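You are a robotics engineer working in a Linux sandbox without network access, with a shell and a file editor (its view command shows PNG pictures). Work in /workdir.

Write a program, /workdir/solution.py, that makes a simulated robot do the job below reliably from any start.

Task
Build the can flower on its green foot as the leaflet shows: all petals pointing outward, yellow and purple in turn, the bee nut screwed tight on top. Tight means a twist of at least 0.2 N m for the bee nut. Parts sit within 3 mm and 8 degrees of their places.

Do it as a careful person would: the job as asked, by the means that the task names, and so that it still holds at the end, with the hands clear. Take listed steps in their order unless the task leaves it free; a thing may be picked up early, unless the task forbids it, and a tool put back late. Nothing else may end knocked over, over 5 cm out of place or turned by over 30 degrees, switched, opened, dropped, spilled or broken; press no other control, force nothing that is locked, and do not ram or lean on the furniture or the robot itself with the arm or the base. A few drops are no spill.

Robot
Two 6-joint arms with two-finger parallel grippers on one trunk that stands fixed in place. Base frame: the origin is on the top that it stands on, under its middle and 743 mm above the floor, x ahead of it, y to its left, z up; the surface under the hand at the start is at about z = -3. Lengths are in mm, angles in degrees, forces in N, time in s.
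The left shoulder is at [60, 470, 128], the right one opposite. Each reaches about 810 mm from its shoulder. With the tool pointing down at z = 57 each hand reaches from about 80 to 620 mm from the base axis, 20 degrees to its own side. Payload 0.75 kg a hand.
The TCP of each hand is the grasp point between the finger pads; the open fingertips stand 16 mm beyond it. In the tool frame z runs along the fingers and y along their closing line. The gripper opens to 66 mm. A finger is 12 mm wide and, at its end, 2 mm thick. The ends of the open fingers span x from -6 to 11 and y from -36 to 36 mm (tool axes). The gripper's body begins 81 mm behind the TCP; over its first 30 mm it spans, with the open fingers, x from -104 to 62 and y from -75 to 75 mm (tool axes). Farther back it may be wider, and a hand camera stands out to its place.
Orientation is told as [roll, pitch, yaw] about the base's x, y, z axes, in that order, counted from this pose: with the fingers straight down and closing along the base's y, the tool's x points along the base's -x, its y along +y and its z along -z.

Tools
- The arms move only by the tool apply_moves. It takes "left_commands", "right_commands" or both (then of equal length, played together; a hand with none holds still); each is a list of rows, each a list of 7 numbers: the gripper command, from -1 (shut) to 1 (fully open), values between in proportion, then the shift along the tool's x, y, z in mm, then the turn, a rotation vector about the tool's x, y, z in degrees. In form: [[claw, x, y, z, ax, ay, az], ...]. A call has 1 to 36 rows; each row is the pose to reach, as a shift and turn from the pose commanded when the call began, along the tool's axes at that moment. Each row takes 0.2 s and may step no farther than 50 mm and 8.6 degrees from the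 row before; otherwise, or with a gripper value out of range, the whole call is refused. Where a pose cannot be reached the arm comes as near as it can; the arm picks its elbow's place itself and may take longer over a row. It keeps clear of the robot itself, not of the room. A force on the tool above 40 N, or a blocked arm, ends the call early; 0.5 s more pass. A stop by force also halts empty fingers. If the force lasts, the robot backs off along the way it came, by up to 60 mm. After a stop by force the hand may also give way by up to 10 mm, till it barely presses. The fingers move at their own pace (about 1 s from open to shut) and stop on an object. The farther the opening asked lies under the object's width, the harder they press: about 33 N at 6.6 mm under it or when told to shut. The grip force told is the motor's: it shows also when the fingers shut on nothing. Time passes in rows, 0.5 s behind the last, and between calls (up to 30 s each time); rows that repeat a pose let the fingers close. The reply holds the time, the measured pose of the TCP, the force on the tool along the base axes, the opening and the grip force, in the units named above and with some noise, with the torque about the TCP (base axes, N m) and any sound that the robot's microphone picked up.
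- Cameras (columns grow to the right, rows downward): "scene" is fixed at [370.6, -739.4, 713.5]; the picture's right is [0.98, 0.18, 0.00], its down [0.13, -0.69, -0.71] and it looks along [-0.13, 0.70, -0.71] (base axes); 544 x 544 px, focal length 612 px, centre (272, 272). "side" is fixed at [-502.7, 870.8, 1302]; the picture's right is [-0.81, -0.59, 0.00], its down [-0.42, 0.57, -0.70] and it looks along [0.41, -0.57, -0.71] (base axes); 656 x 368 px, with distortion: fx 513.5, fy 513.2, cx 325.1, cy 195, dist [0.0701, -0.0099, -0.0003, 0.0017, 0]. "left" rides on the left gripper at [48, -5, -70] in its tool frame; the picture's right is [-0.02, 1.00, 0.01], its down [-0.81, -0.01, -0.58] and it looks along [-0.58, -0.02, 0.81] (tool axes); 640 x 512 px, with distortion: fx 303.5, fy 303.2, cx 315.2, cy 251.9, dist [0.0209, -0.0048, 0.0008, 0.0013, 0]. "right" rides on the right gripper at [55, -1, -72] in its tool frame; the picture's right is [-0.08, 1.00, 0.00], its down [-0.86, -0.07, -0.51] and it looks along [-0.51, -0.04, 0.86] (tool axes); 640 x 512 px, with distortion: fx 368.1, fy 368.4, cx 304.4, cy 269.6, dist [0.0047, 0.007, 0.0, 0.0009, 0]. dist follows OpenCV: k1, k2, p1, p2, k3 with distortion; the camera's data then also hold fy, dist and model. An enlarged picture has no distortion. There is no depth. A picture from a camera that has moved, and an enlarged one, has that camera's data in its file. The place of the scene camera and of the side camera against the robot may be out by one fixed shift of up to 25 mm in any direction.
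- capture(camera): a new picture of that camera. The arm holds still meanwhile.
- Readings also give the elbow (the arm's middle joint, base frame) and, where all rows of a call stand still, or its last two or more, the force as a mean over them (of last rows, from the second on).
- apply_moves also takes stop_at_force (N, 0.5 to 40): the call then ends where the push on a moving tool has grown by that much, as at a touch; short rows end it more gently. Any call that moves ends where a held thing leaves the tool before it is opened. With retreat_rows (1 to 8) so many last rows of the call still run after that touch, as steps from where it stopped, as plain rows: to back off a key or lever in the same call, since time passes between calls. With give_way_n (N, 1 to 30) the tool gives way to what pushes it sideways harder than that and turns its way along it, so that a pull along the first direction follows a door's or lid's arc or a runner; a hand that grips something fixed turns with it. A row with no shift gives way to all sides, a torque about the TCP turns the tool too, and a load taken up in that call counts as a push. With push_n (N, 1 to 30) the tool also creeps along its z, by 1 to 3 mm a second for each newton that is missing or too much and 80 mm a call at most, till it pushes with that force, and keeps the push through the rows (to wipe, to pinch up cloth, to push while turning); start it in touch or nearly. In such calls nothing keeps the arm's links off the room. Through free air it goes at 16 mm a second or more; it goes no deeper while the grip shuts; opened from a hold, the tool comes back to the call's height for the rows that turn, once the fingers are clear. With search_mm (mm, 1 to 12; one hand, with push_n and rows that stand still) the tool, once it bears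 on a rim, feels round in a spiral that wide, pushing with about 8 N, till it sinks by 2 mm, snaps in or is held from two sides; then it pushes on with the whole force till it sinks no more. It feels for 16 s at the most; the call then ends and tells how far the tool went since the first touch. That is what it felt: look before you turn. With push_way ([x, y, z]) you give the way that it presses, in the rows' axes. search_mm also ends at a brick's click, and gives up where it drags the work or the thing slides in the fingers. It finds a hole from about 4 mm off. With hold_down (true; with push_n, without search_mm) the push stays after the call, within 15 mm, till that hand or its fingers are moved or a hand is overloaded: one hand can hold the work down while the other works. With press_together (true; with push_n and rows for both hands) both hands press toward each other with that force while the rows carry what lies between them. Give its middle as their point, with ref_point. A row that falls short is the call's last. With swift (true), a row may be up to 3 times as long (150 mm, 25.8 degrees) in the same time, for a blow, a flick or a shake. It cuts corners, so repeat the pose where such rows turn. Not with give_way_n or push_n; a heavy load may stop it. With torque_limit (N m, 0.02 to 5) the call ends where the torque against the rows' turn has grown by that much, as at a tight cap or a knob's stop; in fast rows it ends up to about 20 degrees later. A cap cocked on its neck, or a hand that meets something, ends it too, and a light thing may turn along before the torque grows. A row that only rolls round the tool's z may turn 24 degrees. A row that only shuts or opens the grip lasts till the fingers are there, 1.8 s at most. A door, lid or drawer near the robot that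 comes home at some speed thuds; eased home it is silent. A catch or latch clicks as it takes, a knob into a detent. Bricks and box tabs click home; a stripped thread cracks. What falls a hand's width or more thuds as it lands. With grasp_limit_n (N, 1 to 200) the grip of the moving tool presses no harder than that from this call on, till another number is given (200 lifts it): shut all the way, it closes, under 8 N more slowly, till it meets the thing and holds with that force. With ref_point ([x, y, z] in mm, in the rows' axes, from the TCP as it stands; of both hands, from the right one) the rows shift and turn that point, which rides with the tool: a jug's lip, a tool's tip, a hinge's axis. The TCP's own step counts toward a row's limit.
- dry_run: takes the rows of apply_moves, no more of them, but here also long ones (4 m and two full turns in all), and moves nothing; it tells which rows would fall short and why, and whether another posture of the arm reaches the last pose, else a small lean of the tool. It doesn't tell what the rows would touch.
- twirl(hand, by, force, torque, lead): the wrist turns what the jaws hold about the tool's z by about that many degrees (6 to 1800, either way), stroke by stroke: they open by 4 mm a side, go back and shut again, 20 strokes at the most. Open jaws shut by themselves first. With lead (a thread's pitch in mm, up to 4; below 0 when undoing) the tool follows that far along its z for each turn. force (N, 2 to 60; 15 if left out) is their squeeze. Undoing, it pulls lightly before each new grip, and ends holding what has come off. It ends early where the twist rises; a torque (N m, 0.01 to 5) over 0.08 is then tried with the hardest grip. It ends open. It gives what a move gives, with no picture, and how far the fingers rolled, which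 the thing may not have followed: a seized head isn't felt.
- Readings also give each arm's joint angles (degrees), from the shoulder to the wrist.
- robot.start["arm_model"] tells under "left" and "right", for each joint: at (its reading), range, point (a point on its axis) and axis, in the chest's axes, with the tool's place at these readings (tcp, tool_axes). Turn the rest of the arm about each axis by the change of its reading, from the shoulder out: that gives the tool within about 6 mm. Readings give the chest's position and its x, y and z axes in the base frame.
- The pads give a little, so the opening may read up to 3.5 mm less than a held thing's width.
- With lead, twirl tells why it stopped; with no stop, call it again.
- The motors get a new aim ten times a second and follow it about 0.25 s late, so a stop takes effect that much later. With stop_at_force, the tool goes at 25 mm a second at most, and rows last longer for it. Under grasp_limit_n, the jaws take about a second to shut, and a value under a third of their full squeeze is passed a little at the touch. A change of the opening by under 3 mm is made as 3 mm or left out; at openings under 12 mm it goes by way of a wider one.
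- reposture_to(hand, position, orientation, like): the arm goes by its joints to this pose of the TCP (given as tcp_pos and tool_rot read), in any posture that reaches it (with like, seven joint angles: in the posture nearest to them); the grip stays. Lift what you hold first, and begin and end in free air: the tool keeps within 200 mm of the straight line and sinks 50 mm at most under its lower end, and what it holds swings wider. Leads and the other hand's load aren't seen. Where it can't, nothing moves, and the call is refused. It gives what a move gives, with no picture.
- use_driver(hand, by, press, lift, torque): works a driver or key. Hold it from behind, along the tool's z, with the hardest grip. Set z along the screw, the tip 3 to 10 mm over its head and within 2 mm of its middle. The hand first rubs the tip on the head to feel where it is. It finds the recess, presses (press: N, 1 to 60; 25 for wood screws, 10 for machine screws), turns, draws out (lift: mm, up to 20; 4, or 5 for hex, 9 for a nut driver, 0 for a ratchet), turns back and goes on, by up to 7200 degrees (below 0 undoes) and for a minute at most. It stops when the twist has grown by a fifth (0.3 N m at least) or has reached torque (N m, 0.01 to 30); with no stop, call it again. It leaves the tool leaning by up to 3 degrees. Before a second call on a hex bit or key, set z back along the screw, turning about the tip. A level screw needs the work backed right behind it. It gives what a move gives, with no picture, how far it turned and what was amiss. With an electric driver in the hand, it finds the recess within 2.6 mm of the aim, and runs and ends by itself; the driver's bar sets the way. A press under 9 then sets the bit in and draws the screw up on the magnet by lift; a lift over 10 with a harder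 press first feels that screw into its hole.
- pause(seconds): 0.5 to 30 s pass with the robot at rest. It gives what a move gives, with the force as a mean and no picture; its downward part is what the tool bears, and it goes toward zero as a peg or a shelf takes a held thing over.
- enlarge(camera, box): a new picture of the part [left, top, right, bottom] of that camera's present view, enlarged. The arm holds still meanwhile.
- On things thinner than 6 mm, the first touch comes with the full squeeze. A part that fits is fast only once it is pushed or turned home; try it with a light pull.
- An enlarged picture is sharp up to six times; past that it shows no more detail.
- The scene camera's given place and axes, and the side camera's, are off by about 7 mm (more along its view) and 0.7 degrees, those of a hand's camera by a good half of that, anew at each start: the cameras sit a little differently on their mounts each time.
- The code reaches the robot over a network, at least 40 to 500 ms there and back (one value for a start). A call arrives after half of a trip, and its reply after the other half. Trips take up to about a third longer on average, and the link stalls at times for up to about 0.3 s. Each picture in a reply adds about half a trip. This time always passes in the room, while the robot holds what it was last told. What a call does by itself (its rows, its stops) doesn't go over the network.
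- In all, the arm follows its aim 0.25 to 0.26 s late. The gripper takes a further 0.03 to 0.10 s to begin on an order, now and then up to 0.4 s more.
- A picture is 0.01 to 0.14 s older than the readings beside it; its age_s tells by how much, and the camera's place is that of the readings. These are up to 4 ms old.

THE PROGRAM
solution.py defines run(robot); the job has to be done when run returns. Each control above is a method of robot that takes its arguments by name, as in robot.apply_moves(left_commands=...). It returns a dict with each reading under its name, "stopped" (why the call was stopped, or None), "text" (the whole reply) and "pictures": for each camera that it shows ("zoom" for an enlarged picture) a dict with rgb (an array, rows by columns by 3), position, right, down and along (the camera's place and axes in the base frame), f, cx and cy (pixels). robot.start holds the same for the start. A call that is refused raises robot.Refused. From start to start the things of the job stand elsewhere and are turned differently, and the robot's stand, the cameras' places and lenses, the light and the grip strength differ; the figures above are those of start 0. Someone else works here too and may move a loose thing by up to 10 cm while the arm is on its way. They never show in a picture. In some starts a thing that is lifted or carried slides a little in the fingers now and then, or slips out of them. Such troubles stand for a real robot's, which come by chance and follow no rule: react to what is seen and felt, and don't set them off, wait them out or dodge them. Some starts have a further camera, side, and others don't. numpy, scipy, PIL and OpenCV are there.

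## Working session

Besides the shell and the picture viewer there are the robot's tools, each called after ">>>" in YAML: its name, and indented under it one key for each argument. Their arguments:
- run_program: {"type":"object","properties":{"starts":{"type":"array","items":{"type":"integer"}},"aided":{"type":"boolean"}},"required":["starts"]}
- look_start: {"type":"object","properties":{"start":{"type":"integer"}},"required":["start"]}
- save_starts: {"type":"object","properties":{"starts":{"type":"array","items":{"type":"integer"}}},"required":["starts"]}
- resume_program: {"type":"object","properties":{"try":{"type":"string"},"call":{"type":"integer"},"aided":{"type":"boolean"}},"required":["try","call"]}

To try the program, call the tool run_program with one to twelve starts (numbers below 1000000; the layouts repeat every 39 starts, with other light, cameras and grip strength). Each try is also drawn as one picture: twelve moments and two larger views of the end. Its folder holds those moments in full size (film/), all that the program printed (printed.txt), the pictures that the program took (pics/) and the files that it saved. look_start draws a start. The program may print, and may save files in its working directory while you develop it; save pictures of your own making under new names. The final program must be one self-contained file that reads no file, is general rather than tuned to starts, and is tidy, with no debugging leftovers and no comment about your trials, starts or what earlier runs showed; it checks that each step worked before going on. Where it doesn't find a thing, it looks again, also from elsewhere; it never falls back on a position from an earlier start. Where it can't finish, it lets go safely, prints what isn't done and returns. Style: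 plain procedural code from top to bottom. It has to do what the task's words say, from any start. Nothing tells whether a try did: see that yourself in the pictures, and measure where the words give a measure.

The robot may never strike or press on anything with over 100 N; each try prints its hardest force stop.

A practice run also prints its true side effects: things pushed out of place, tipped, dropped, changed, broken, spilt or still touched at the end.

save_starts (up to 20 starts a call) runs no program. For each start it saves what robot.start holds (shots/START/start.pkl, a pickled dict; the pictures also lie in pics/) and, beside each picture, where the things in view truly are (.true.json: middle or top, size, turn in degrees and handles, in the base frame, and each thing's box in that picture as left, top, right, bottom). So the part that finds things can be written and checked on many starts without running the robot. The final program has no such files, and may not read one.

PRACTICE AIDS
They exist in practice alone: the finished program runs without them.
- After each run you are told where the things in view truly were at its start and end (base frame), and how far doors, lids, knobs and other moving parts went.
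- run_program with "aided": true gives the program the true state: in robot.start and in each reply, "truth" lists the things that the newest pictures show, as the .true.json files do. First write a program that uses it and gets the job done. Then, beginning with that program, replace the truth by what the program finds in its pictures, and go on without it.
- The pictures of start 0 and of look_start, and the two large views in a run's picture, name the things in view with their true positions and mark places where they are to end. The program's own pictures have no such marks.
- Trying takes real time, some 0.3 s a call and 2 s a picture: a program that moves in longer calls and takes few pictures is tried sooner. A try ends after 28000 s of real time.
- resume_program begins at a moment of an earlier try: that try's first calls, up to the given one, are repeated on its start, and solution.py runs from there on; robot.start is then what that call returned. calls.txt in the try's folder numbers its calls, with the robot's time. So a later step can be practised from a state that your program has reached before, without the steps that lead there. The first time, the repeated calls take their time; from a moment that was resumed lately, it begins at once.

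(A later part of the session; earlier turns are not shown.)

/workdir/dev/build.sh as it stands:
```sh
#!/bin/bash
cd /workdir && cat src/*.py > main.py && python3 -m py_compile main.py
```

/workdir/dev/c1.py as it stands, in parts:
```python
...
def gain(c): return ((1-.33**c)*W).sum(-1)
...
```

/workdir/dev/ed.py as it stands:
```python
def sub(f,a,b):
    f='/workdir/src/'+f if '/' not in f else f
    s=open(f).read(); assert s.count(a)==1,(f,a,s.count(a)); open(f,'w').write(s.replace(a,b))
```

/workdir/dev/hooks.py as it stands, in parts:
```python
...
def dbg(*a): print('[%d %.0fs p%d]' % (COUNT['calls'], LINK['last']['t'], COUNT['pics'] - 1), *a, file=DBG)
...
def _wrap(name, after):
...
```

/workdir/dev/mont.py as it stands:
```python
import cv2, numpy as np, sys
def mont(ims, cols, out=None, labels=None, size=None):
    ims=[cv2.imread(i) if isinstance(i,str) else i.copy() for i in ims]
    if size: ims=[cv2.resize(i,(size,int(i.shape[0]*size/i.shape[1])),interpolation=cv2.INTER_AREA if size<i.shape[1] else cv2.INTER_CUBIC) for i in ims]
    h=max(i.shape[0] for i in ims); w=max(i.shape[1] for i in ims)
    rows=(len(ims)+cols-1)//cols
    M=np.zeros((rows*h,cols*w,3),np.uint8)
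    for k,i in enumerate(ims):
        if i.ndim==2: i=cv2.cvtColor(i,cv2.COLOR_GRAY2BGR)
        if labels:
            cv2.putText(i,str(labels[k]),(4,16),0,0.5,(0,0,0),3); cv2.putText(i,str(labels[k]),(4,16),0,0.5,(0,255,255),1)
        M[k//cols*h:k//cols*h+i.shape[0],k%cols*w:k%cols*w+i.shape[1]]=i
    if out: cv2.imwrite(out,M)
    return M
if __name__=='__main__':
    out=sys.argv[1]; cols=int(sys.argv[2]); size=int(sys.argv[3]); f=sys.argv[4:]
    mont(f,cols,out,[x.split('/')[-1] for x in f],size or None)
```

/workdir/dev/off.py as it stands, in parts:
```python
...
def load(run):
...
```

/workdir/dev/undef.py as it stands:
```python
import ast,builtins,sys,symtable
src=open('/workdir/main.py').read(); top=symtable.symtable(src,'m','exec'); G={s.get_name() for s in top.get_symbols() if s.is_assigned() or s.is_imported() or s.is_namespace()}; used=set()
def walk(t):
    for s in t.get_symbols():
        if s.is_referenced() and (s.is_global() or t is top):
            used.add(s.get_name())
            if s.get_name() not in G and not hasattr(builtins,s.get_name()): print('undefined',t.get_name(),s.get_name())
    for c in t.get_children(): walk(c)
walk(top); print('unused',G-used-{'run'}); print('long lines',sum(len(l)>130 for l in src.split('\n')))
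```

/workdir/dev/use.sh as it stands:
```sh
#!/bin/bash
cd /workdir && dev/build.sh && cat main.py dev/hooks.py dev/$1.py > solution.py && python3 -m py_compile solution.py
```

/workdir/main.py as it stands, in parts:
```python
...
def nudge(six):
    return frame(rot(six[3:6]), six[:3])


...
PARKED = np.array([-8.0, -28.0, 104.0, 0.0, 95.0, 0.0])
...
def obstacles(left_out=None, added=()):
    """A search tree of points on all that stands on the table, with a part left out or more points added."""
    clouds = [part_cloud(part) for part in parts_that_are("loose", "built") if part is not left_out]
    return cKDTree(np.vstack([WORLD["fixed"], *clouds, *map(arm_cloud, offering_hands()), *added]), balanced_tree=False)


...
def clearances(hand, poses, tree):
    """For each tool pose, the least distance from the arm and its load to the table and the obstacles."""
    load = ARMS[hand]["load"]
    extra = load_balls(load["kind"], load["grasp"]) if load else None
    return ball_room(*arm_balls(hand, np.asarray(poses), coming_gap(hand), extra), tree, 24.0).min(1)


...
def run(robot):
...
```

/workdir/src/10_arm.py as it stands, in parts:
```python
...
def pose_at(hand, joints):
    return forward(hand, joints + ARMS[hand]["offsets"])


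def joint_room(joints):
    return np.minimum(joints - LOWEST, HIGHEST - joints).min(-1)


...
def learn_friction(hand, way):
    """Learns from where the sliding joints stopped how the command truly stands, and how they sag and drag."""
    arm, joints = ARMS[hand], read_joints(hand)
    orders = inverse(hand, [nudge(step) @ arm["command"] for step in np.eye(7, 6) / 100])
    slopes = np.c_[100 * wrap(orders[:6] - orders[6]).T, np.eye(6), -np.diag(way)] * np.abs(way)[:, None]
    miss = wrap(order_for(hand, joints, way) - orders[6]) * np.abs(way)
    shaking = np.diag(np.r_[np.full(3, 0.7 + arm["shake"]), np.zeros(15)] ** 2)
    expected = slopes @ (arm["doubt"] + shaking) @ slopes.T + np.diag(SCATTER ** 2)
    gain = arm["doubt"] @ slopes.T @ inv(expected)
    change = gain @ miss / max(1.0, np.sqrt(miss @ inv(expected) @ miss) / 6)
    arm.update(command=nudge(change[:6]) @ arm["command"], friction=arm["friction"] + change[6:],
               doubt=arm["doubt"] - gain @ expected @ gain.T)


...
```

```bash
cd /workdir/dev && grep -h "STOPPED" ../runs/047_start15/dbg.txt | tail -1; cat > /tmp/e.py <<'E'
from ed import sub
sub('10_arm.py','''    change = gain @ miss / max(1.0, np.sqrt(miss @ inv(expected) @ miss) / 6)
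    arm.update(command=nudge(change[:6]) @ arm["command"], friction=arm["friction"] + change[6:],
               doubt=arm["doubt"] - gain @ expected @ gain.T)''','''    surprise = max(1.0, np.sqrt(miss @ inv(expected) @ miss) / 6)
    change = gain @ miss / surprise
    arm.update(command=nudge(change[:6]) @ arm["command"], friction=arm["friction"] + change[6:],
               doubt=(arm["doubt"] - gain @ expected @ gain.T) * min(surprise, 2) ** 2)''')
E
python3 - < /tmp/e.py; cat >> hooks.py <<'E'
def _tr(hand, goal, *a, **k):
    if goal is not PARKED:
        c = clearances(hand, [pose_at(hand, goal)], obstacles())[0]
        if c < 0 or joint_room(goal) < 0: dbg('   TIGHTGOAL', round(c, 1), round(joint_room(goal), 1))
    r = yield
_wrap('travel', _tr)
E
cat ../src/70_planning.py
```

```text
[491 659s p239] STOPPED apply_moves stopped in row 3 (left hand): the force on the tool passed its limit at 40 N (the readings are from after the stop) (hand on the other arm); the commanded pose is now the measured one
# ---------------------------------------------------------------- choosing grasps, and places to take a new grasp

# For each kind: the width at which it is gripped, and the height of the fingertips on it.
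GRIPS = {"bead": (18, 14), "leaves": (15.9, 4.5), "large disc": (20, 14.5), "spacer": (20, 5.5), "dome": (28, 3.6),
         "small disc": (20, 14.5), "bee": (26, 4.5), "large petal": (11.8, 3.5), "small petal": (11.8, 3.5),
         "foot": (5.8, 62)}
# Leans of the tool from a part's axis, each with how far the fingertips' lower corner stays short of that axis.
LEANS = ((0, 5.1), (8, 4.6), (16, 3.8), (25, 3.0), (35, 2.2), (45, 1.5), (42, 3.3), (54, 1.9), (65, 0.4), (78, -1.7))
PLAY = 8.0
REGRASP_COST = 7.0


def grip_width(kind):
    return GRIPS[kind][0] * WORLD["scale"]


def grasp_of(azimuth, lean, short):
    """The tool's pose in a part's frame, with the fingertips' lower corners beside its origin."""
    side = -1 if lean < 0 else 1
    corner = FINGERTIP - [side * finger_section(0)[0], 0, 0]
    return turn("z", azimuth) @ shift(side * short) @ turn("y", 180 + lean) @ shift(*-corner)


def knob_height(kind, grasp):
    """How low the fingertips can take a petal's knob and still be clear of its blade and of the disc."""
    rim = [[x * half, side * (gap / 2 + setback), -back] for back in (0, 3, 7, 12, 20) for side in (-1, 1)
           for half, setback, thickness in [finger_section(back)] for x in np.linspace(-1, 1, 7)
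           for gap in (grip_width(kind), grip_width(kind) + PLAY + 2 * thickness)]
    x, y, z = moved(grasp, FINGERTIP + rim).T
    return max(3.3, (1.8 + 0.25 * x - z)[(x > 0) & (np.abs(y) < 2.5 + 0.5 * x)].max(initial=0))


def petal_grasps(kind, azimuth, lean, short):
    """Grasps of a petal, with their costs: by its knob, by its tab, and by the faces of its blade."""
    grasp, grasps = grasp_of(azimuth, lean, short), []
    height = knob_height(kind, grasp)
    contact = height + max(short, 0) * np.tan(np.radians(abs(lean)))
    if contact < 8.2 * WORLD["scale"]:
        cost = (lean / 32) ** 2 + 0.35 * (contact - 3.3) ** 2 + 3 * np.sin(np.radians(azimuth)) ** 4 + 4 * (abs(lean) > 40)
        grasps.append((shift(z=height + np.clip((7 - contact) / 2.5, 0, 1.2)) @ grasp, cost))
    if azimuth % 180 == 90 and abs(lean) < 60:
        by_tab = grasp_of(azimuth, lean, min(short, 90 / max(abs(lean), 1) - 1))
        grasps.append((turn("x", 180) @ shift(z=1.6) @ by_tab, 2.0))
    if azimuth % 180 == 0 and abs(lean) < 40:
        widest = BLADE_ROOT @ shift(0.6 * BLADE_LENGTH[kind])
        grasps += [(widest @ turn("x", edge) @ grasp, 2.5 + (lean / 32) ** 2) for edge in (-90, 90)]
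    return grasps


def by_blade(grasp):
    return norm(moved(grasp, FINGERTIP)[:2]) > 20


def grasps_for(kind):
    """The grasps of a kind of part, and how awkward each is."""
    grasps, scale = [], WORLD["scale"]
    for azimuth, (lean, short) in itertools.product(range(0, 360, 15), [*LEANS, *np.multiply(LEANS[1:], [-1, 1])]):
        grasp, cost = grasp_of(azimuth, lean, short), (lean / 32) ** 2
        if "petal" in kind:
            grasps += petal_grasps(kind, azimuth, lean, short)
        elif (40 if kind == "foot" else 0) <= abs(lean) < 60 and (kind != "leaves" or abs(wrap(azimuth, 180)) <= 30):
            grasps.append((shift(z=GRIPS[kind][1] * scale) @ grasp, cost))
            if kind in ("dome", "leaves") and abs(lean) > 30:
                grasps.append((shift(z=7) @ turn("x", 180) @ grasp, 2.0))
    if "side" in SHAPES[kind]["rests"]:
        waist = shift(z=SHAPES[kind]["corners"][0][:, 2].max() / 2)
        grasps += [(waist @ turn("z", azimuth) @ turn("y", angle) @ shift(*3 * UP - FINGERTIP), 2.0)
                   for azimuth, angle in itertools.product(range(0, 360, 15), (-90, -72, -54, 54, 72, 90))]
    return np.array([grasp for grasp, _ in grasps]), np.array([cost for _, cost in grasps])


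def tool_ways(place, grasps):
    """The tool poses that are passed on the way to and from a place, for each grasp."""
    tools = place["pose"] @ grasps
    ways = [shift(z=rise) @ tools for rise in place["rises"]]
    return ways + [ways[0] @ shift(z=-25)]


def reach_costs(place, grasps):
    """For each hand and grasp, how hard it is to reach a place; endless where it cannot be done."""
    costs = np.full((len(HANDS), len(grasps)), np.inf)
    fitting = (place["pose"] @ grasps)[:, 2, 2] < (-0.995 if place.get("upright") else -0.15)
    if "taker" in place:
        tips = grasps[:, :3, :3] @ FINGERTIP + grasps[:, :3, 3]
        fitting &= (tips[:, 0] > 20) | (tips[:, 2] < 0)
    for hand in place.get("hands", HANDS) if fitting.any() else ():
        joints = np.array([joints_for(hand, tools) for tools in tool_ways(place, grasps[fitting])])
        room = np.where(np.ptp(joints, axis=0).max(1) < 70, joint_room(joints).min(0), 0)
        costs[HANDS.index(hand), fitting] = np.where(room > 3, place["cost"] + np.maximum(16 - room, 0) / 8, np.inf)
        if "slot" in place:
            costs[HANDS.index(hand)] += 3 * behind_rod(hand, shift(z=26) @ place["pose"], grasps)
    return costs


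def behind_rod(hand, pose, grasps):
    """With which grasps the rod stands between the hand's camera and a part in this pose."""
    local = inv(foot()["pose"]) @ pose
    return behind((local @ grasps @ ARMS[hand]["mount"])[:, :3, 3], local[:3, 3], SHAPES["foot"]["planes"][1], 4.0)


def with_crowding(costs, place, grasps, gap, tree, least=0.6):
    """The costs of the grasps at a place, raised by how close to things they bring the arm."""
    rooms = np.where(np.isfinite(costs), 2.0, 0.0)
    for room, hand in zip(rooms, HANDS):
        for tools in tool_ways(place, grasps):
            if (room > least).any():
                room[room > least] = np.minimum(room[room > least], ease(hand, tools[room > least], gap, tree))
    return costs + np.where(rooms > least, 4 * np.maximum(1.6 - rooms, 0) ** 2, np.inf)


def free_spots(part, tree):
    """Some roomy spots on the table, apart from each other and not far from the part and the foot."""
    cells = GRID[::4, ::4].reshape(-1, 2)
    cells = cells[(cells[:, 0] > 90) & (cells[:, 0] < 480) & (np.abs(cells[:, 1]) < 600)]
    room = cKDTree(tree.data[:, :2], balanced_tree=False).query(cells)[0] - SHAPES[part["kind"]]["radius"]
    detour = norm(cells - part["pose"][:2, 3], axis=1) + norm(cells - foot()["pose"][:2, 3], axis=1)
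    spots = []
    for i in np.argsort(detour / 25 - np.minimum(room, 35)):
        if room[i] > 8 and len(spots) < 7 and all(norm(cells[i] - spot) > 100 for spot in spots):
            spots.append(cells[i])
    return spots


def table_places(part, tree):
    """The poses in which a part may be put down for a new grasp. An upright small petal easily falls over."""
    shape = SHAPES[part["kind"]]
    rests = [rest for name, rest in shape["rests"].items()
             if name != "on its tab" and rest[2, 2] > part["pose"][2, 2] - 0.6]
    places = []
    for spot, rest, yaw in itertools.product(free_spots(part, tree), rests, range(0, 360, 30)):
        pose = turn("z", yaw) @ rest
        pose = shift(*spot - moved(pose, shape["middle"])[:2], WORLD["table"]) @ pose
        places.append(dict(pose=pose, rises=(0.0, 20.0), cost=4.0 * (part["kind"] == "small petal" and rest[2, 2] > 0.5)))
        if part["pose"][2, 2] < -0.5 and abs(rest[2, 2]) < 0.5:
            places.append(dict(pose=pose, rises=(6.5, 20.0), cost=1.0))
    return places


def cheapest_chain(start, goals, stops, own):
    """The cheapest way from the start to a goal, by way of three stops at most.

    Gives its cost, the first grasp, and the places after the start, the goals being numbered before the stops.
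    """
    values, choices = [goals.min(0)], [goals.argmin(0)]
    onward = []
    for _ in range(3 if len(stops) else 0):
        leaving = stops + own + values[-1]
        arriving = stops + leaving.min(1, keepdims=True) + REGRASP_COST
        onward.append(leaving.argmin(1))
        values.append(arriving.min(0))
        choices.append(arriving.argmin(0))
    totals = start + np.array(values)
    level, first = np.unravel_index(totals.argmin(), totals.shape)
    chain, grasp = [], first
    for step in range(level, 0, -1):
        chain.append(len(goals) + choices[step][grasp])
        grasp = onward[step - 1][choices[step][grasp]]
    return totals.min(), first, chain + [choices[0][grasp]]


def start_costs(part, grasps, own, added=()):
    """For each hand and grasp, how hard it is to have the part so now. The last grasp is the present one."""
    if part["state"] == "held":
        costs = np.full((len(HANDS), len(grasps)), np.inf)
        costs[[ARMS[hand]["load"] is part for hand in HANDS], -1] = 0
        return costs
    place = dict(pose=part["pose"], rises=(max(0.3 - lowest_point(part), 0), 16.0), cost=0.0)
    costs = reach_costs(place, grasps) + own + failure_costs(part, place, grasps)
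    least = max(0.6 - 0.04 * part["setbacks"], 0.1)
    return with_crowding(costs, place, grasps, grip_width(part["kind"]) + PLAY, obstacles(part, added), least)


def failure_costs(part, place, grasps):
    """Makes tool poses dearer that are like those with which something went wrong."""
    costs, tools = np.zeros((len(HANDS), len(grasps))), place["pose"] @ grasps
    for hand, failed in part["failed"]:
        alike = np.einsum("kij,ij->k", tools[:, :3, :3], failed[:3, :3]) > 2.75
        costs[HANDS.index(hand)] += 2.5 * alike * (norm(tools[:, :3, 3] - failed[:3, 3], axis=1) < 16)
    return costs


def plan(part, goals, regrasp=True):
    """The next move toward one of the goals: its cost, hand, grasp and place; None if there is no way."""
    grasps, own = grasps_for(part["kind"])
    grasps, own = np.concatenate([grasps, [part.get("grasp", grasps[0])]]), np.r_[own, np.inf]
    tree, gap = obstacles(part), grip_width(part["kind"]) + PLAY
    start = start_costs(part, grasps, own).ravel()
    places, costs, checked, total = [], [], set(), np.inf
    for more in (lambda: goals, lambda: table_places(part, tree))[:1 + regrasp]:
        if total > start.min() + REGRASP_COST + 1 or not places:
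            places += more()
            costs += [reach_costs(place, grasps) + failure_costs(part, place, grasps) for place in places[len(costs):]]
        while goals:
            table = np.reshape(costs, (len(costs), -1))
            total, first, chain = cheapest_chain(start, table[:len(goals)], table[len(goals):], np.tile(own, 2))
            if total == np.inf or checked.issuperset(chain):
                break
            for i in set(chain) - checked:
                costs[i] = with_crowding(costs[i], places[i], grasps, gap, tree, 0.1 if part["state"] == "held" else 0.6)
                checked.add(i)
    if total == np.inf:
        return None
    return dict(cost=total, hand=HANDS[first // len(grasps)], grasp=grasps[first % len(grasps)],
                place=places[chain[0]], steps=len(chain))


# ---------------------------------------------------------------- the flower, as it stands and as it is to be

SEAT_HEIGHT, PLATE_HEIGHT = 18.4, 10.0
SLOT_RADIUS = {"large disc": 34.0, "small disc": 28.0}
LONGEST_SLIDE = 36.0


def foot():
    return parts_that_are("built", kind="foot")[0]


def disc_for(petal):
    return next(part for part in parts_that_are("built") if PETAL_OF.get(part["kind"]) == petal["kind"])


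def stacked():
    """The parts on the rod, from the lowest up."""
    return sorted((part for part in parts_that_are("built") if part["kind"] in STACK), key=lambda part: part["level"])


def anchor():
    """The part by which the flower is best located: its highest disc, or its foot."""
    return ([foot()] + [part for part in stacked() if part["kind"] in PETAL_OF])[-1]


def rod_top():
    return moved(foot()["pose"], UP * SHAPES["foot"]["height"])


def seat_height(level):
    return SEAT_HEIGHT * WORLD["scale"] + sum(SHAPES[kind]["height"] for kind in STACK[:level])


def disc_yaw(kind):
    """How a disc is to be turned: two large petals lie over the leaves, and the small petals between the large."""
    guide, offset = ("leaves", 0) if kind == "large disc" else ("large disc", 30)
    return bearing(parts_that_are("built", kind=guide)[0]["pose"][:3, 0]) + offset


def rod_goals(level):
    """The poses in which a part may sit on the rod."""
    kind, seat = STACK[level], foot()["pose"][:3, 3] + UP * seat_height(level)
    yaws = disc_yaw(kind) + np.arange(0, 360, 60) if kind in PETAL_OF else np.arange(0, 360, 15)
    top = rod_top()[2] - seat[2]
    rises = np.linspace(np.clip(top - 90, 0, LONGEST_SLIDE) + 10 * (kind == "leaves"), top + 8, 3)
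    hands = turning_hands(rod_top(), 12) if kind == "bee" else HANDS
    return [dict(pose=shift(*seat) @ turn("z", yaw), rises=rises, cost=0.0, level=level, upright=kind == "bee", hands=hands)
            for yaw in yaws]


def slot_pose(disc, number):
    return disc["pose"] @ turn("z", 60 * number) @ shift(*WORLD["scale"] * np.r_[SLOT_RADIUS[disc["kind"]], 0, PLATE_HEIGHT])


def slot_goals(petal):
    """The empty slots that may take a petal, its own being the cheapest. The large petals' colours take turns."""
    planted = parts_that_are("built", kind=petal["kind"])
    numbers = set(range(6)) - {earlier["slot"] for earlier in planted}
    for earlier in planted if petal["kind"] == "large petal" else ():
        numbers = {number for number in numbers if (number - earlier["slot"]) % 2 == (petal["colour"] != earlier["colour"])}
    return [dict(pose=slot_pose(disc_for(petal), number), rises=(1.0, 18.0), cost=2.5 * (number != petal["slot"]), slot=number)
            for number in sorted(numbers)]


def meeting_places(petal):
    """Poses in the air in which one hand may offer a petal, for the other to take it by its knob and plant it."""
    grasps, own = grasps_for(petal["kind"])
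    grasps, tree, gap = grasps[own < 0.3], obstacles(petal), grip_width(petal["kind"]) + PLAY
    planting = np.min([with_crowding(reach_costs(goal, grasps), goal, grasps, gap, tree) for goal in slot_goals(petal)], 0)
    spots = [np.array([x, y, WORLD["table"] + 80]) for x in (150, 260, 370) for y in range(-220, 221, 110)]
    places = []
    for spot, taker, (tilt, aside), spin in itertools.product(spots, HANDS, ((40, 0), (68, -40), (68, 40)), range(0, 360, 30)):
        pose = shift(*spot) @ turn("z", bearing(ARMS[taker]["shoulder"] - spot) + aside) @ turn("y", tilt) @ turn("z", spin)
        if norm((spot - rod_top())[:2]) > 150 and tree.query(part_cloud(dict(petal, pose=pose))[::20])[0].min() > 20:
            place = dict(pose=pose, rises=(0.0, 16.0), cost=2.0, hands=[taker])
            cost = np.sort(with_crowding(reach_costs(place, grasps) + planting, place, grasps, gap, tree, 1.5), None)[3]
            places += [dict(place, cost=cost, hands=[other(taker)], taker=taker)] if cost < np.inf else []
    return places


def share_out_slots(petals):
    """Gives each of these loose petals an empty slot, so that all are easy to plant, and notes how hard that is."""
    kind, tree, ends = petals[0]["kind"], obstacles(), {}
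    grasps, own = grasps_for(kind)
    table = np.full((len(petals), 6), 1000.0)
    for row, petal in zip(table, petals):
        start = np.minimum(start_costs(petal, grasps, own), 100)
        for goal in slot_goals(petal):
            if goal["slot"] not in ends:
                costs = reach_costs(dict(goal, cost=0.0), grasps)
                ends[goal["slot"]] = with_crowding(costs, goal, grasps, grip_width(kind) + PLAY, tree)
            row[goal["slot"]] = min((start + ends[goal["slot"]]).min() - start.min(), 2 * REGRASP_COST)
    for i, number in zip(*linear_sum_assignment(table)):
        petals[i].update(slot=number, effort=table[i, number])


def flower_to_come(level):
    """Points on all that may stand out from the rod once it is filled up to this level."""
    clouds = []
    for below, kind in enumerate(STACK[:level]):
        pose = shift(*foot()["pose"][:3, 3] + UP * seat_height(below))
        for yaw in range(0, 180, 20) if kind == "leaves" else [0]:
            clouds.append(part_cloud(dict(kind=kind, pose=pose @ turn("z", yaw))))
        if kind in PETAL_OF:
            clouds += [part_cloud(dict(kind=PETAL_OF[kind], pose=slot_pose(dict(kind=kind, pose=pose), number / 3)))
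                       for number in range(18)]
    return clouds
```

```bash
cd /workdir && ls runs/012_start1 | head -20; ls runs/012_start1/pics | wc -l; cd dev; cat f2.py | head -30; ls ../view | head -40
```

```text
calls.txt
film
film.png
log.pkl
pics
printed.txt
solution.py
114
from off import *
def notes(run):
    for i,b in pickle.load(open(f'/workdir/runs/{run}/notes.pkl','rb')): yield i,pickle.loads(b)
def setstate(s):
    W,A=s; f=WORLD.get('fixed'); WORLD.update(W); WORLD['fixed']=f; [ARMS[h].update(A[h]) for h in HANDS]
    if abs(SHAPES['foot']['height']/152.6-W['scale'])>1e-6: build_shapes(W['scale'])
if __name__=='__main__':
    # usage: run picnumbers...
    run=sys.argv[1]; L,P=load(run); want=[int(a) for a in sys.argv[2:]]; ims=[]; N={}
    for i,a in notes(run): N[i]=a
    for i in want:
        p=pic(P[i]); a=N.get(i)
        if a: setstate(a[-1]); im=overlay(p,[s for s in a[3] if s][-1:] if a[0]!='parts_in' else a[3])
        else: im=bgr(p)
        cv2.putText(im,str(i),(5,35),0,1.2,(0,0,255),2); cv2.imwrite(f'/tmp/f2_{len(ims)}.png',im); ims.append(f'/tmp/f2_{len(ims)}.png')
    import subprocess; n=len(ims); c=min(n,3 if n<10 else 4)
    subprocess.run(['python3','/workdir/dev/mont.py','/workdir/view/a.png',str(c),str(min(640,1500//c))]+ims)
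a.png
b.png
scenes0.png
scenes1.png
scenes2.png
scenes3.png
scenes4.png
```

```bash
cd /workdir/dev && cat off.py | head -30; python3 - <<'E'
import pickle
L=pickle.load(open('/workdir/runs/012_start1/log.pkl','rb'))
print([ (d.get('npic'),d.get('tag')) for n,k,d,c in L if d.get('tag')=='leaflet'][:10])
print(L[5][2].keys())
E
for k in $(seq 0 38); do d=$(ls -d ../runs/0[34]*_start$k/pics 2>/dev/null | tail -1); echo -n "$k:${d:8:3} "; done
```

```text
import sys,pickle,glob,time; sys.path.insert(0,'/workdir')
import main as M
from main import *
from mont import mont
np.set_printoptions(precision=2,suppress=True,linewidth=200)
def load(run):
    L=pickle.load(open(f'/workdir/runs/{run}/log.pkl','rb')); k=run.split('start')[1]
    L0=L[0][2] if 'left' in L[0][2].get('pictures',{}) else pickle.load(open('/workdir/runs/017_start22/log.pkl','rb'))[0][2]
    class Rb: start=dict(L0)
    import json
    Rb.start['pictures']={h:dict(json.load(open(f'/workdir/runs/{run}/pics/000_{h}.json')),rgb=np.zeros((512,640,3))) for h in HANDS} if 'pictures' not in L0 else {h:dict(p,rgb=np.zeros((512,640,3))) for h,p in L0['pictures'].items()}
    set_up_arms(Rb); build_shapes(.965); WORLD.update(table=-4,parts=[],fixed=robot_cloud())
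    fs=[f for f in sorted(glob.glob(f'/workdir/runs/{run}/pics/*.png'),key=lambda f:int(f.split('/')[-1].split('_')[0])) if '/000_' not in f]
    out=[]
    if 'left' not in L[0][2].get('pictures',{}) and L[0][2].get('pictures'): fs=fs[len(fs)-sum('npic' in e[2] for e in L):]
    for n,k,d,c in L:
        if 'left_tcp_pos' in d: last=d
        if 'npic' in d and len(out)<len(fs):
            p=list(d['pictures'].values())[0]; h=k['camera']
            out.append(dict(size=np.array([640,512]),file=fs[len(out)],hand=h,joints=d['q'].get(h),gap=last.get(h+'_finger_gap'),focal=p['f'],centre=np.array([p['cx'],p['cy']])-.5,truth=d.get('truth'),t=last['t'],tag=p.get('tag'),box=k.get('box')))
    return L,out
def pic(p): return dict(p,rgb=cv2.GaussianBlur(cv2.imread(p['file'])[:,:,::-1].astype(np.float32),(0,0),.8))
def bgr(p): return np.ascontiguousarray(p['rgb'][:,:,::-1].clip(0,255).astype(np.uint8))
def overlay(p,S,im=None):
    im=bgr(p) if im is None else im
    for side in (-1,1):
        rim=FINGERTIP+[0,side*p['gap']/2,0]+np.array([[-7.5,.56*side,-8],[-5.1,0,0],[5.1,0,0],[8.05,.56*side,-8]])
        cv2.polylines(im,[np.round(16*pixels(p,moved(inv(ARMS[p['hand']]['mount']),rim))).astype(np.int32)],False,(255,255,0),1,cv2.LINE_AA,4)
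    for i,s in enumerate(S):
        if 'local' not in s: continue
[]
dict_keys(['stopped', 'text', 't', 'left_tcp_pos', 'left_tool_rot', 'left_ft_force', 'left_mean force', 'left_ft_torque', 'left_finger_gap', 'left_gripper_force', 'left_joint angles', 'left_elbow', 'right_tcp_pos', 'right_tool_rot', 'right_ft_force', 'right_mean force', 'right_ft_torque', 'right_finger_gap', 'right_gripper_force', 'right_joint angles', 'right_elbow', "left joints allow a turn about the tool's z of", 'chest position', 'chest axes', 'truth'])
0:037 1:036 2:038 3:037 4:037 5:037 6:037 7:038 8:038 9:038 10:038 11:038 12:039 13:039 14:039 15:047 16:039 17:039 18:039 19:039 20:040 21:041 22:041 23:047 24:047 25:047 26:041 27:041 28:044 29:037 30: 31: 32:047 33: 34: 35: 36:047 37: 38:041 
```

```bash
cd /workdir/dev && OMP_NUM_THREADS=1 python3 - <<'E'
from off import *
L,P=load('012_start1')
fs=[p['file'] for p in P if p['tag']=='leaflet']; print(fs)
import subprocess; subprocess.run(['python3','mont.py','/workdir/view/a.png','3','420']+fs[:6])
E
```

```text
['/workdir/runs/012_start1/pics/069_zoom.png', '/workdir/runs/012_start1/pics/070_zoom.png']
```

View /workdir/view/a.png

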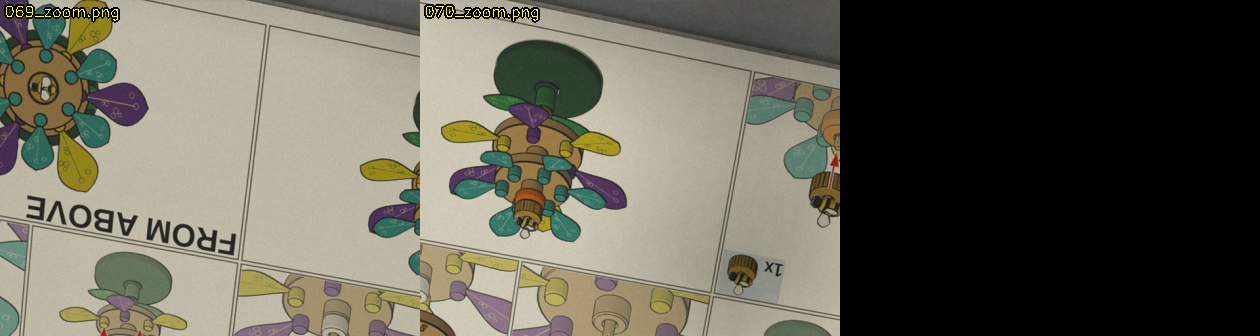

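```bash
cd /workdir/dev && cat > n2.py <<'E'
import cv2,glob,numpy as np,pickle
sift=cv2.SIFT_create(); bf=cv2.BFMatcher()
def feat(f,s=1):
    g=cv2.imread(f,0); g=cv2.resize(g,None,fx=s,fy=s,interpolation=cv2.INTER_CUBIC); k,d=sift.detectAndCompute(g,None); return np.float32([p.pt for p in k])/s,d
def hom(a,b):
    if b[1] is None or len(b[1])<10: return None,0
    m=[x for x,y in bf.knnMatch(a[1],b[1],2) if x.distance<.75*y.distance]
    if len(m)<10: return None,0
    H,i=cv2.findHomography(a[0][[x.queryIdx for x in m]],b[0][[x.trainIdx for x in m]],cv2.RANSAC,2.5)
    return H,0 if H is None else len({m[j].trainIdx for j in np.flatnonzero(i)})
if __name__=='__main__':
  ref=feat('/workdir/runs/012_start1/pics/070_zoom.png'); out=[]
  for f in glob.glob('/workdir/runs/04[17]_*/pics/*t.png')+glob.glob('/workdir/runs/0[01]*/pics/*t.png'):
    H,n=hom(ref,feat(f))
    if n>14: out.append((n,f))
  out.sort(reverse=True); print(out[:12])
  import subprocess; subprocess.run(['python3','mont.py','/workdir/view/a.png','4','320']+[f for n,f in out[:8]])
E
time OMP_NUM_THREADS=1 python3 n2.py
```

```text
[(55, '/workdir/runs/012_start1/pics/068_left.png'), (51, '/workdir/runs/011_start1/pics/141_left.png'), (50, '/workdir/runs/041_start26/pics/000_left.png'), (50, '/workdir/runs/017_start1/pics/000_left.png'), (50, '/workdir/runs/016_start1/pics/000_left.png'), (50, '/workdir/runs/013_start1/pics/000_left.png'), (50, '/workdir/runs/012_start1/pics/000_left.png'), (50, '/workdir/runs/011_start1/pics/200_left.png'), (50, '/workdir/runs/011_start1/pics/000_left.png'), (50, '/workdir/runs/010_start1/pics/000_left.png'), (50, '/workdir/runs/009_start1/pics/000_left.png'), (50, '/workdir/runs/008_start1/pics/000_left.png')]
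real	0m15.028s
user	0m16.721s
sys	0m1.455s
```

View /workdir/view/a.png

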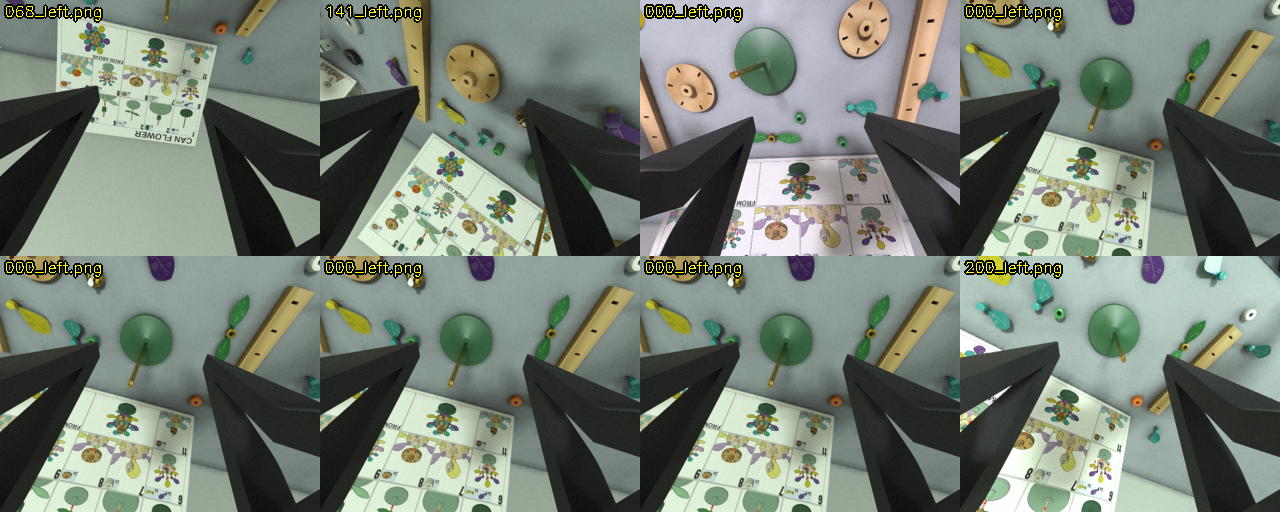

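```bash
cd /workdir/dev && cat > n3.py <<'E'
from n2 import *
W,Hh=480,360
im=cv2.imread('/workdir/runs/012_start1/pics/068_left.png')
src=np.float32([[195,147],[55,125],[56,10],[217,42]])*2
H0=cv2.getPerspectiveTransform(src,np.float32([[0,0],[W,0],[W,Hh],[0,Hh]]))
cv2.imwrite('/tmp/ref.png',cv2.warpPerspective(im,H0,(W,Hh),flags=cv2.INTER_CUBIC)); ref=feat('/tmp/ref.png')
res={}
for k in range(39):
    c=[]
    fs=[f for d in sorted(glob.glob(f'/workdir/runs/0[34]*_start{k}/pics'))[-3:] for f in glob.glob(d+'/*t.png')]+glob.glob(f'/workdir/shots/{k}/pics/*.png')
    for f in fs:
        H,n=hom(ref,feat(f))
        if n>16:
            w=cv2.warpPerspective(cv2.imread(f),H,(W,Hh),flags=cv2.INTER_CUBIC|cv2.WARP_INVERSE_MAP)
            c.append(((w[20:130].max(2)>90).mean()*2+(w.max(2)>90).mean()+n/300,w))
    if c: res[k]=max(c,key=lambda e:e[0])
pickle.dump(res,open('/tmp/leaf.pkl','wb')); print({k:round(v[0],1) for k,v in res.items()})
ks=sorted(res,key=lambda k:-res[k][0])[:12]
for k in ks: cv2.imwrite(f'/tmp/L{k}.png',res[k][1])
import subprocess; subprocess.run(['python3','mont.py','/workdir/view/a.png','3','480']+[f'/tmp/L{k}.png' for k in ks])
E
time OMP_NUM_THREADS=1 python3 n3.py
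```

```text
{0: np.float64(1.4), 1: np.float64(3.0), 2: np.float64(2.8), 3: np.float64(1.0), 4: np.float64(1.2), 5: np.float64(2.9), 6: np.float64(2.7), 7: np.float64(3.1), 8: np.float64(2.2), 9: np.float64(2.6), 10: np.float64(2.8), 11: np.float64(2.7), 12: np.float64(2.1), 13: np.float64(3.1), 14: np.float64(1.4), 15: np.float64(2.9), 16: np.float64(2.5), 17: np.float64(2.7), 18: np.float64(2.7), 19: np.float64(2.8), 20: np.float64(2.8), 21: np.float64(3.0), 22: np.float64(2.8), 23: np.float64(2.8), 24: np.float64(3.0), 25: np.float64(2.9), 26: np.float64(3.0), 27: np.float64(2.0), 28: np.float64(2.8), 29: np.float64(1.7), 30: np.float64(3.0), 31: np.float64(2.6), 32: np.float64(2.2), 33: np.float64(3.0), 34: np.float64(3.1), 35: np.float64(3.0), 36: np.float64(2.1), 37: np.float64(2.8), 38: np.float64(3.3)}
real	0m22.441s
user	0m24.335s
sys	0m3.741s
```

View /workdir/view/a.png

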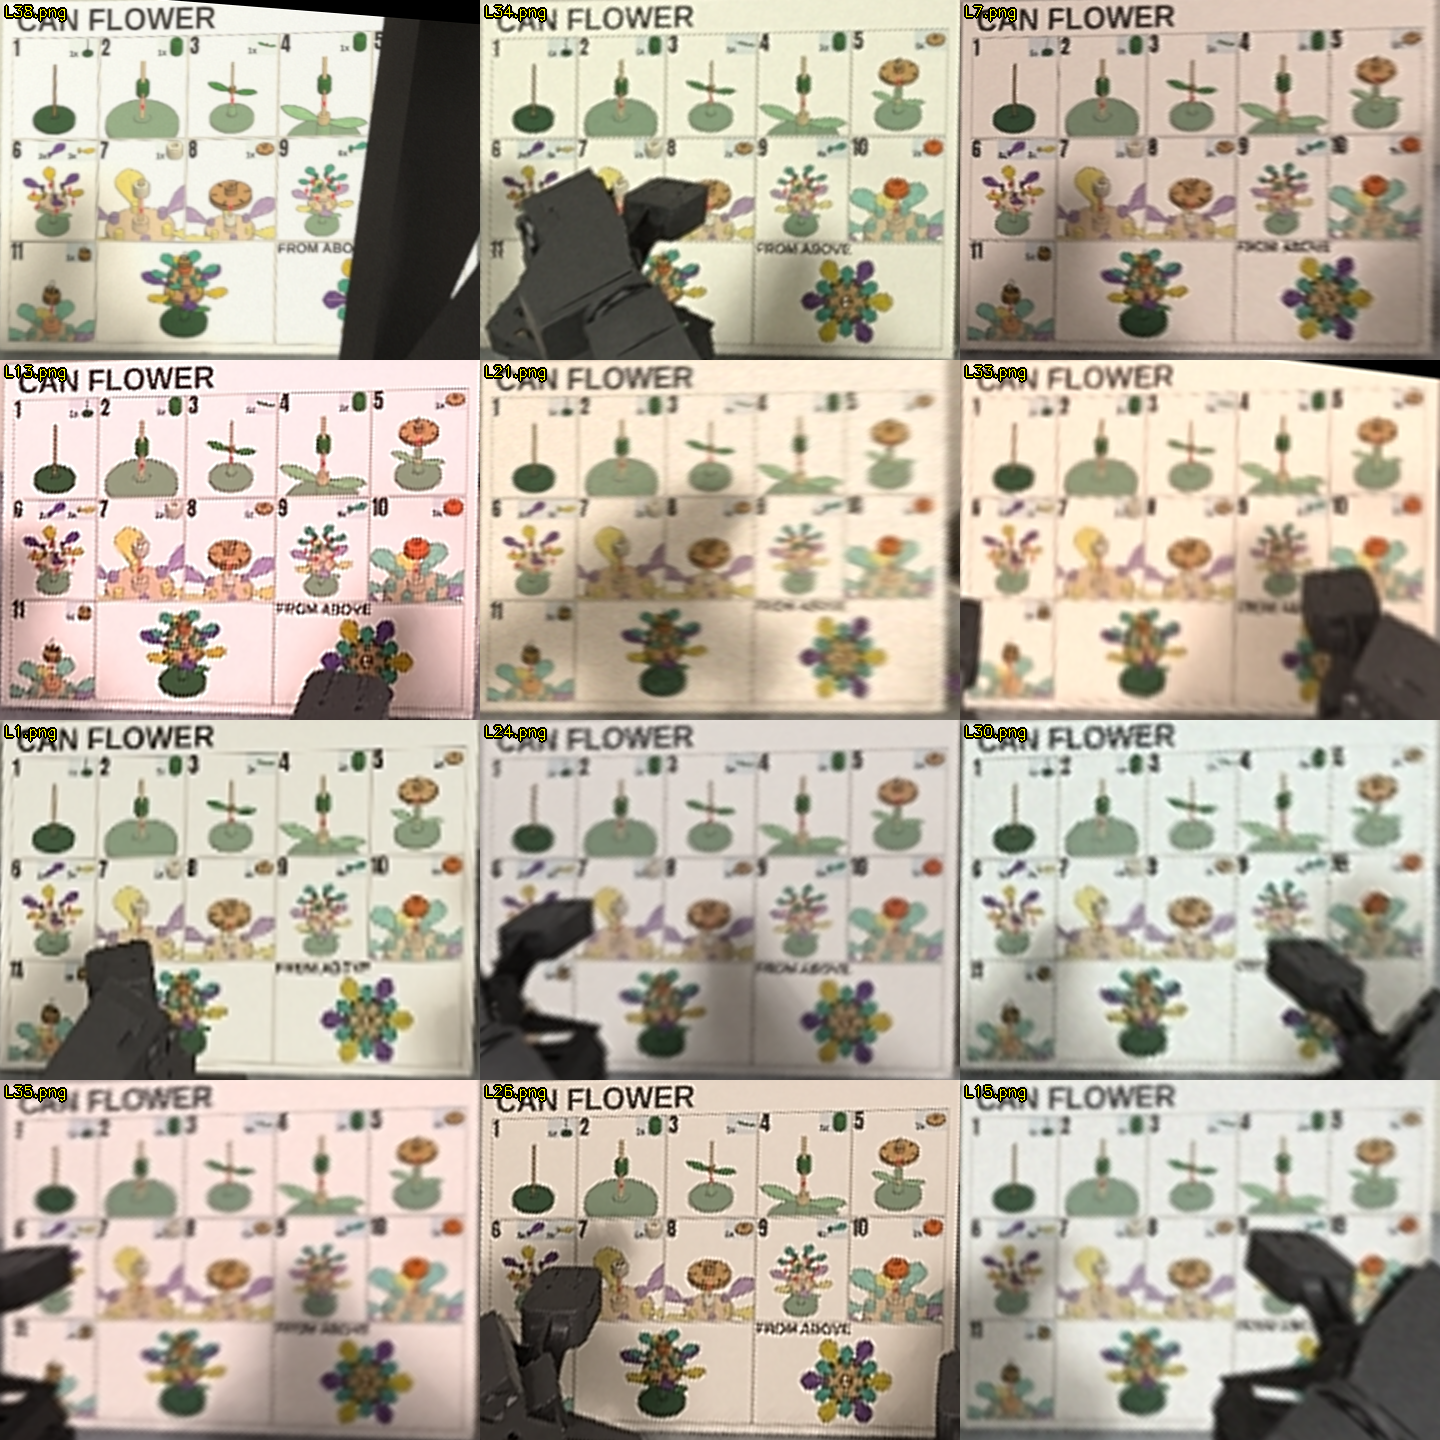

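```bash
cd /workdir
dev/build.sh && dev/use.sh full && python3 dev/undef.py && cp -r src old/src_v10
```

```text
unused {'change', 'SURVEY'}
long lines 0
```

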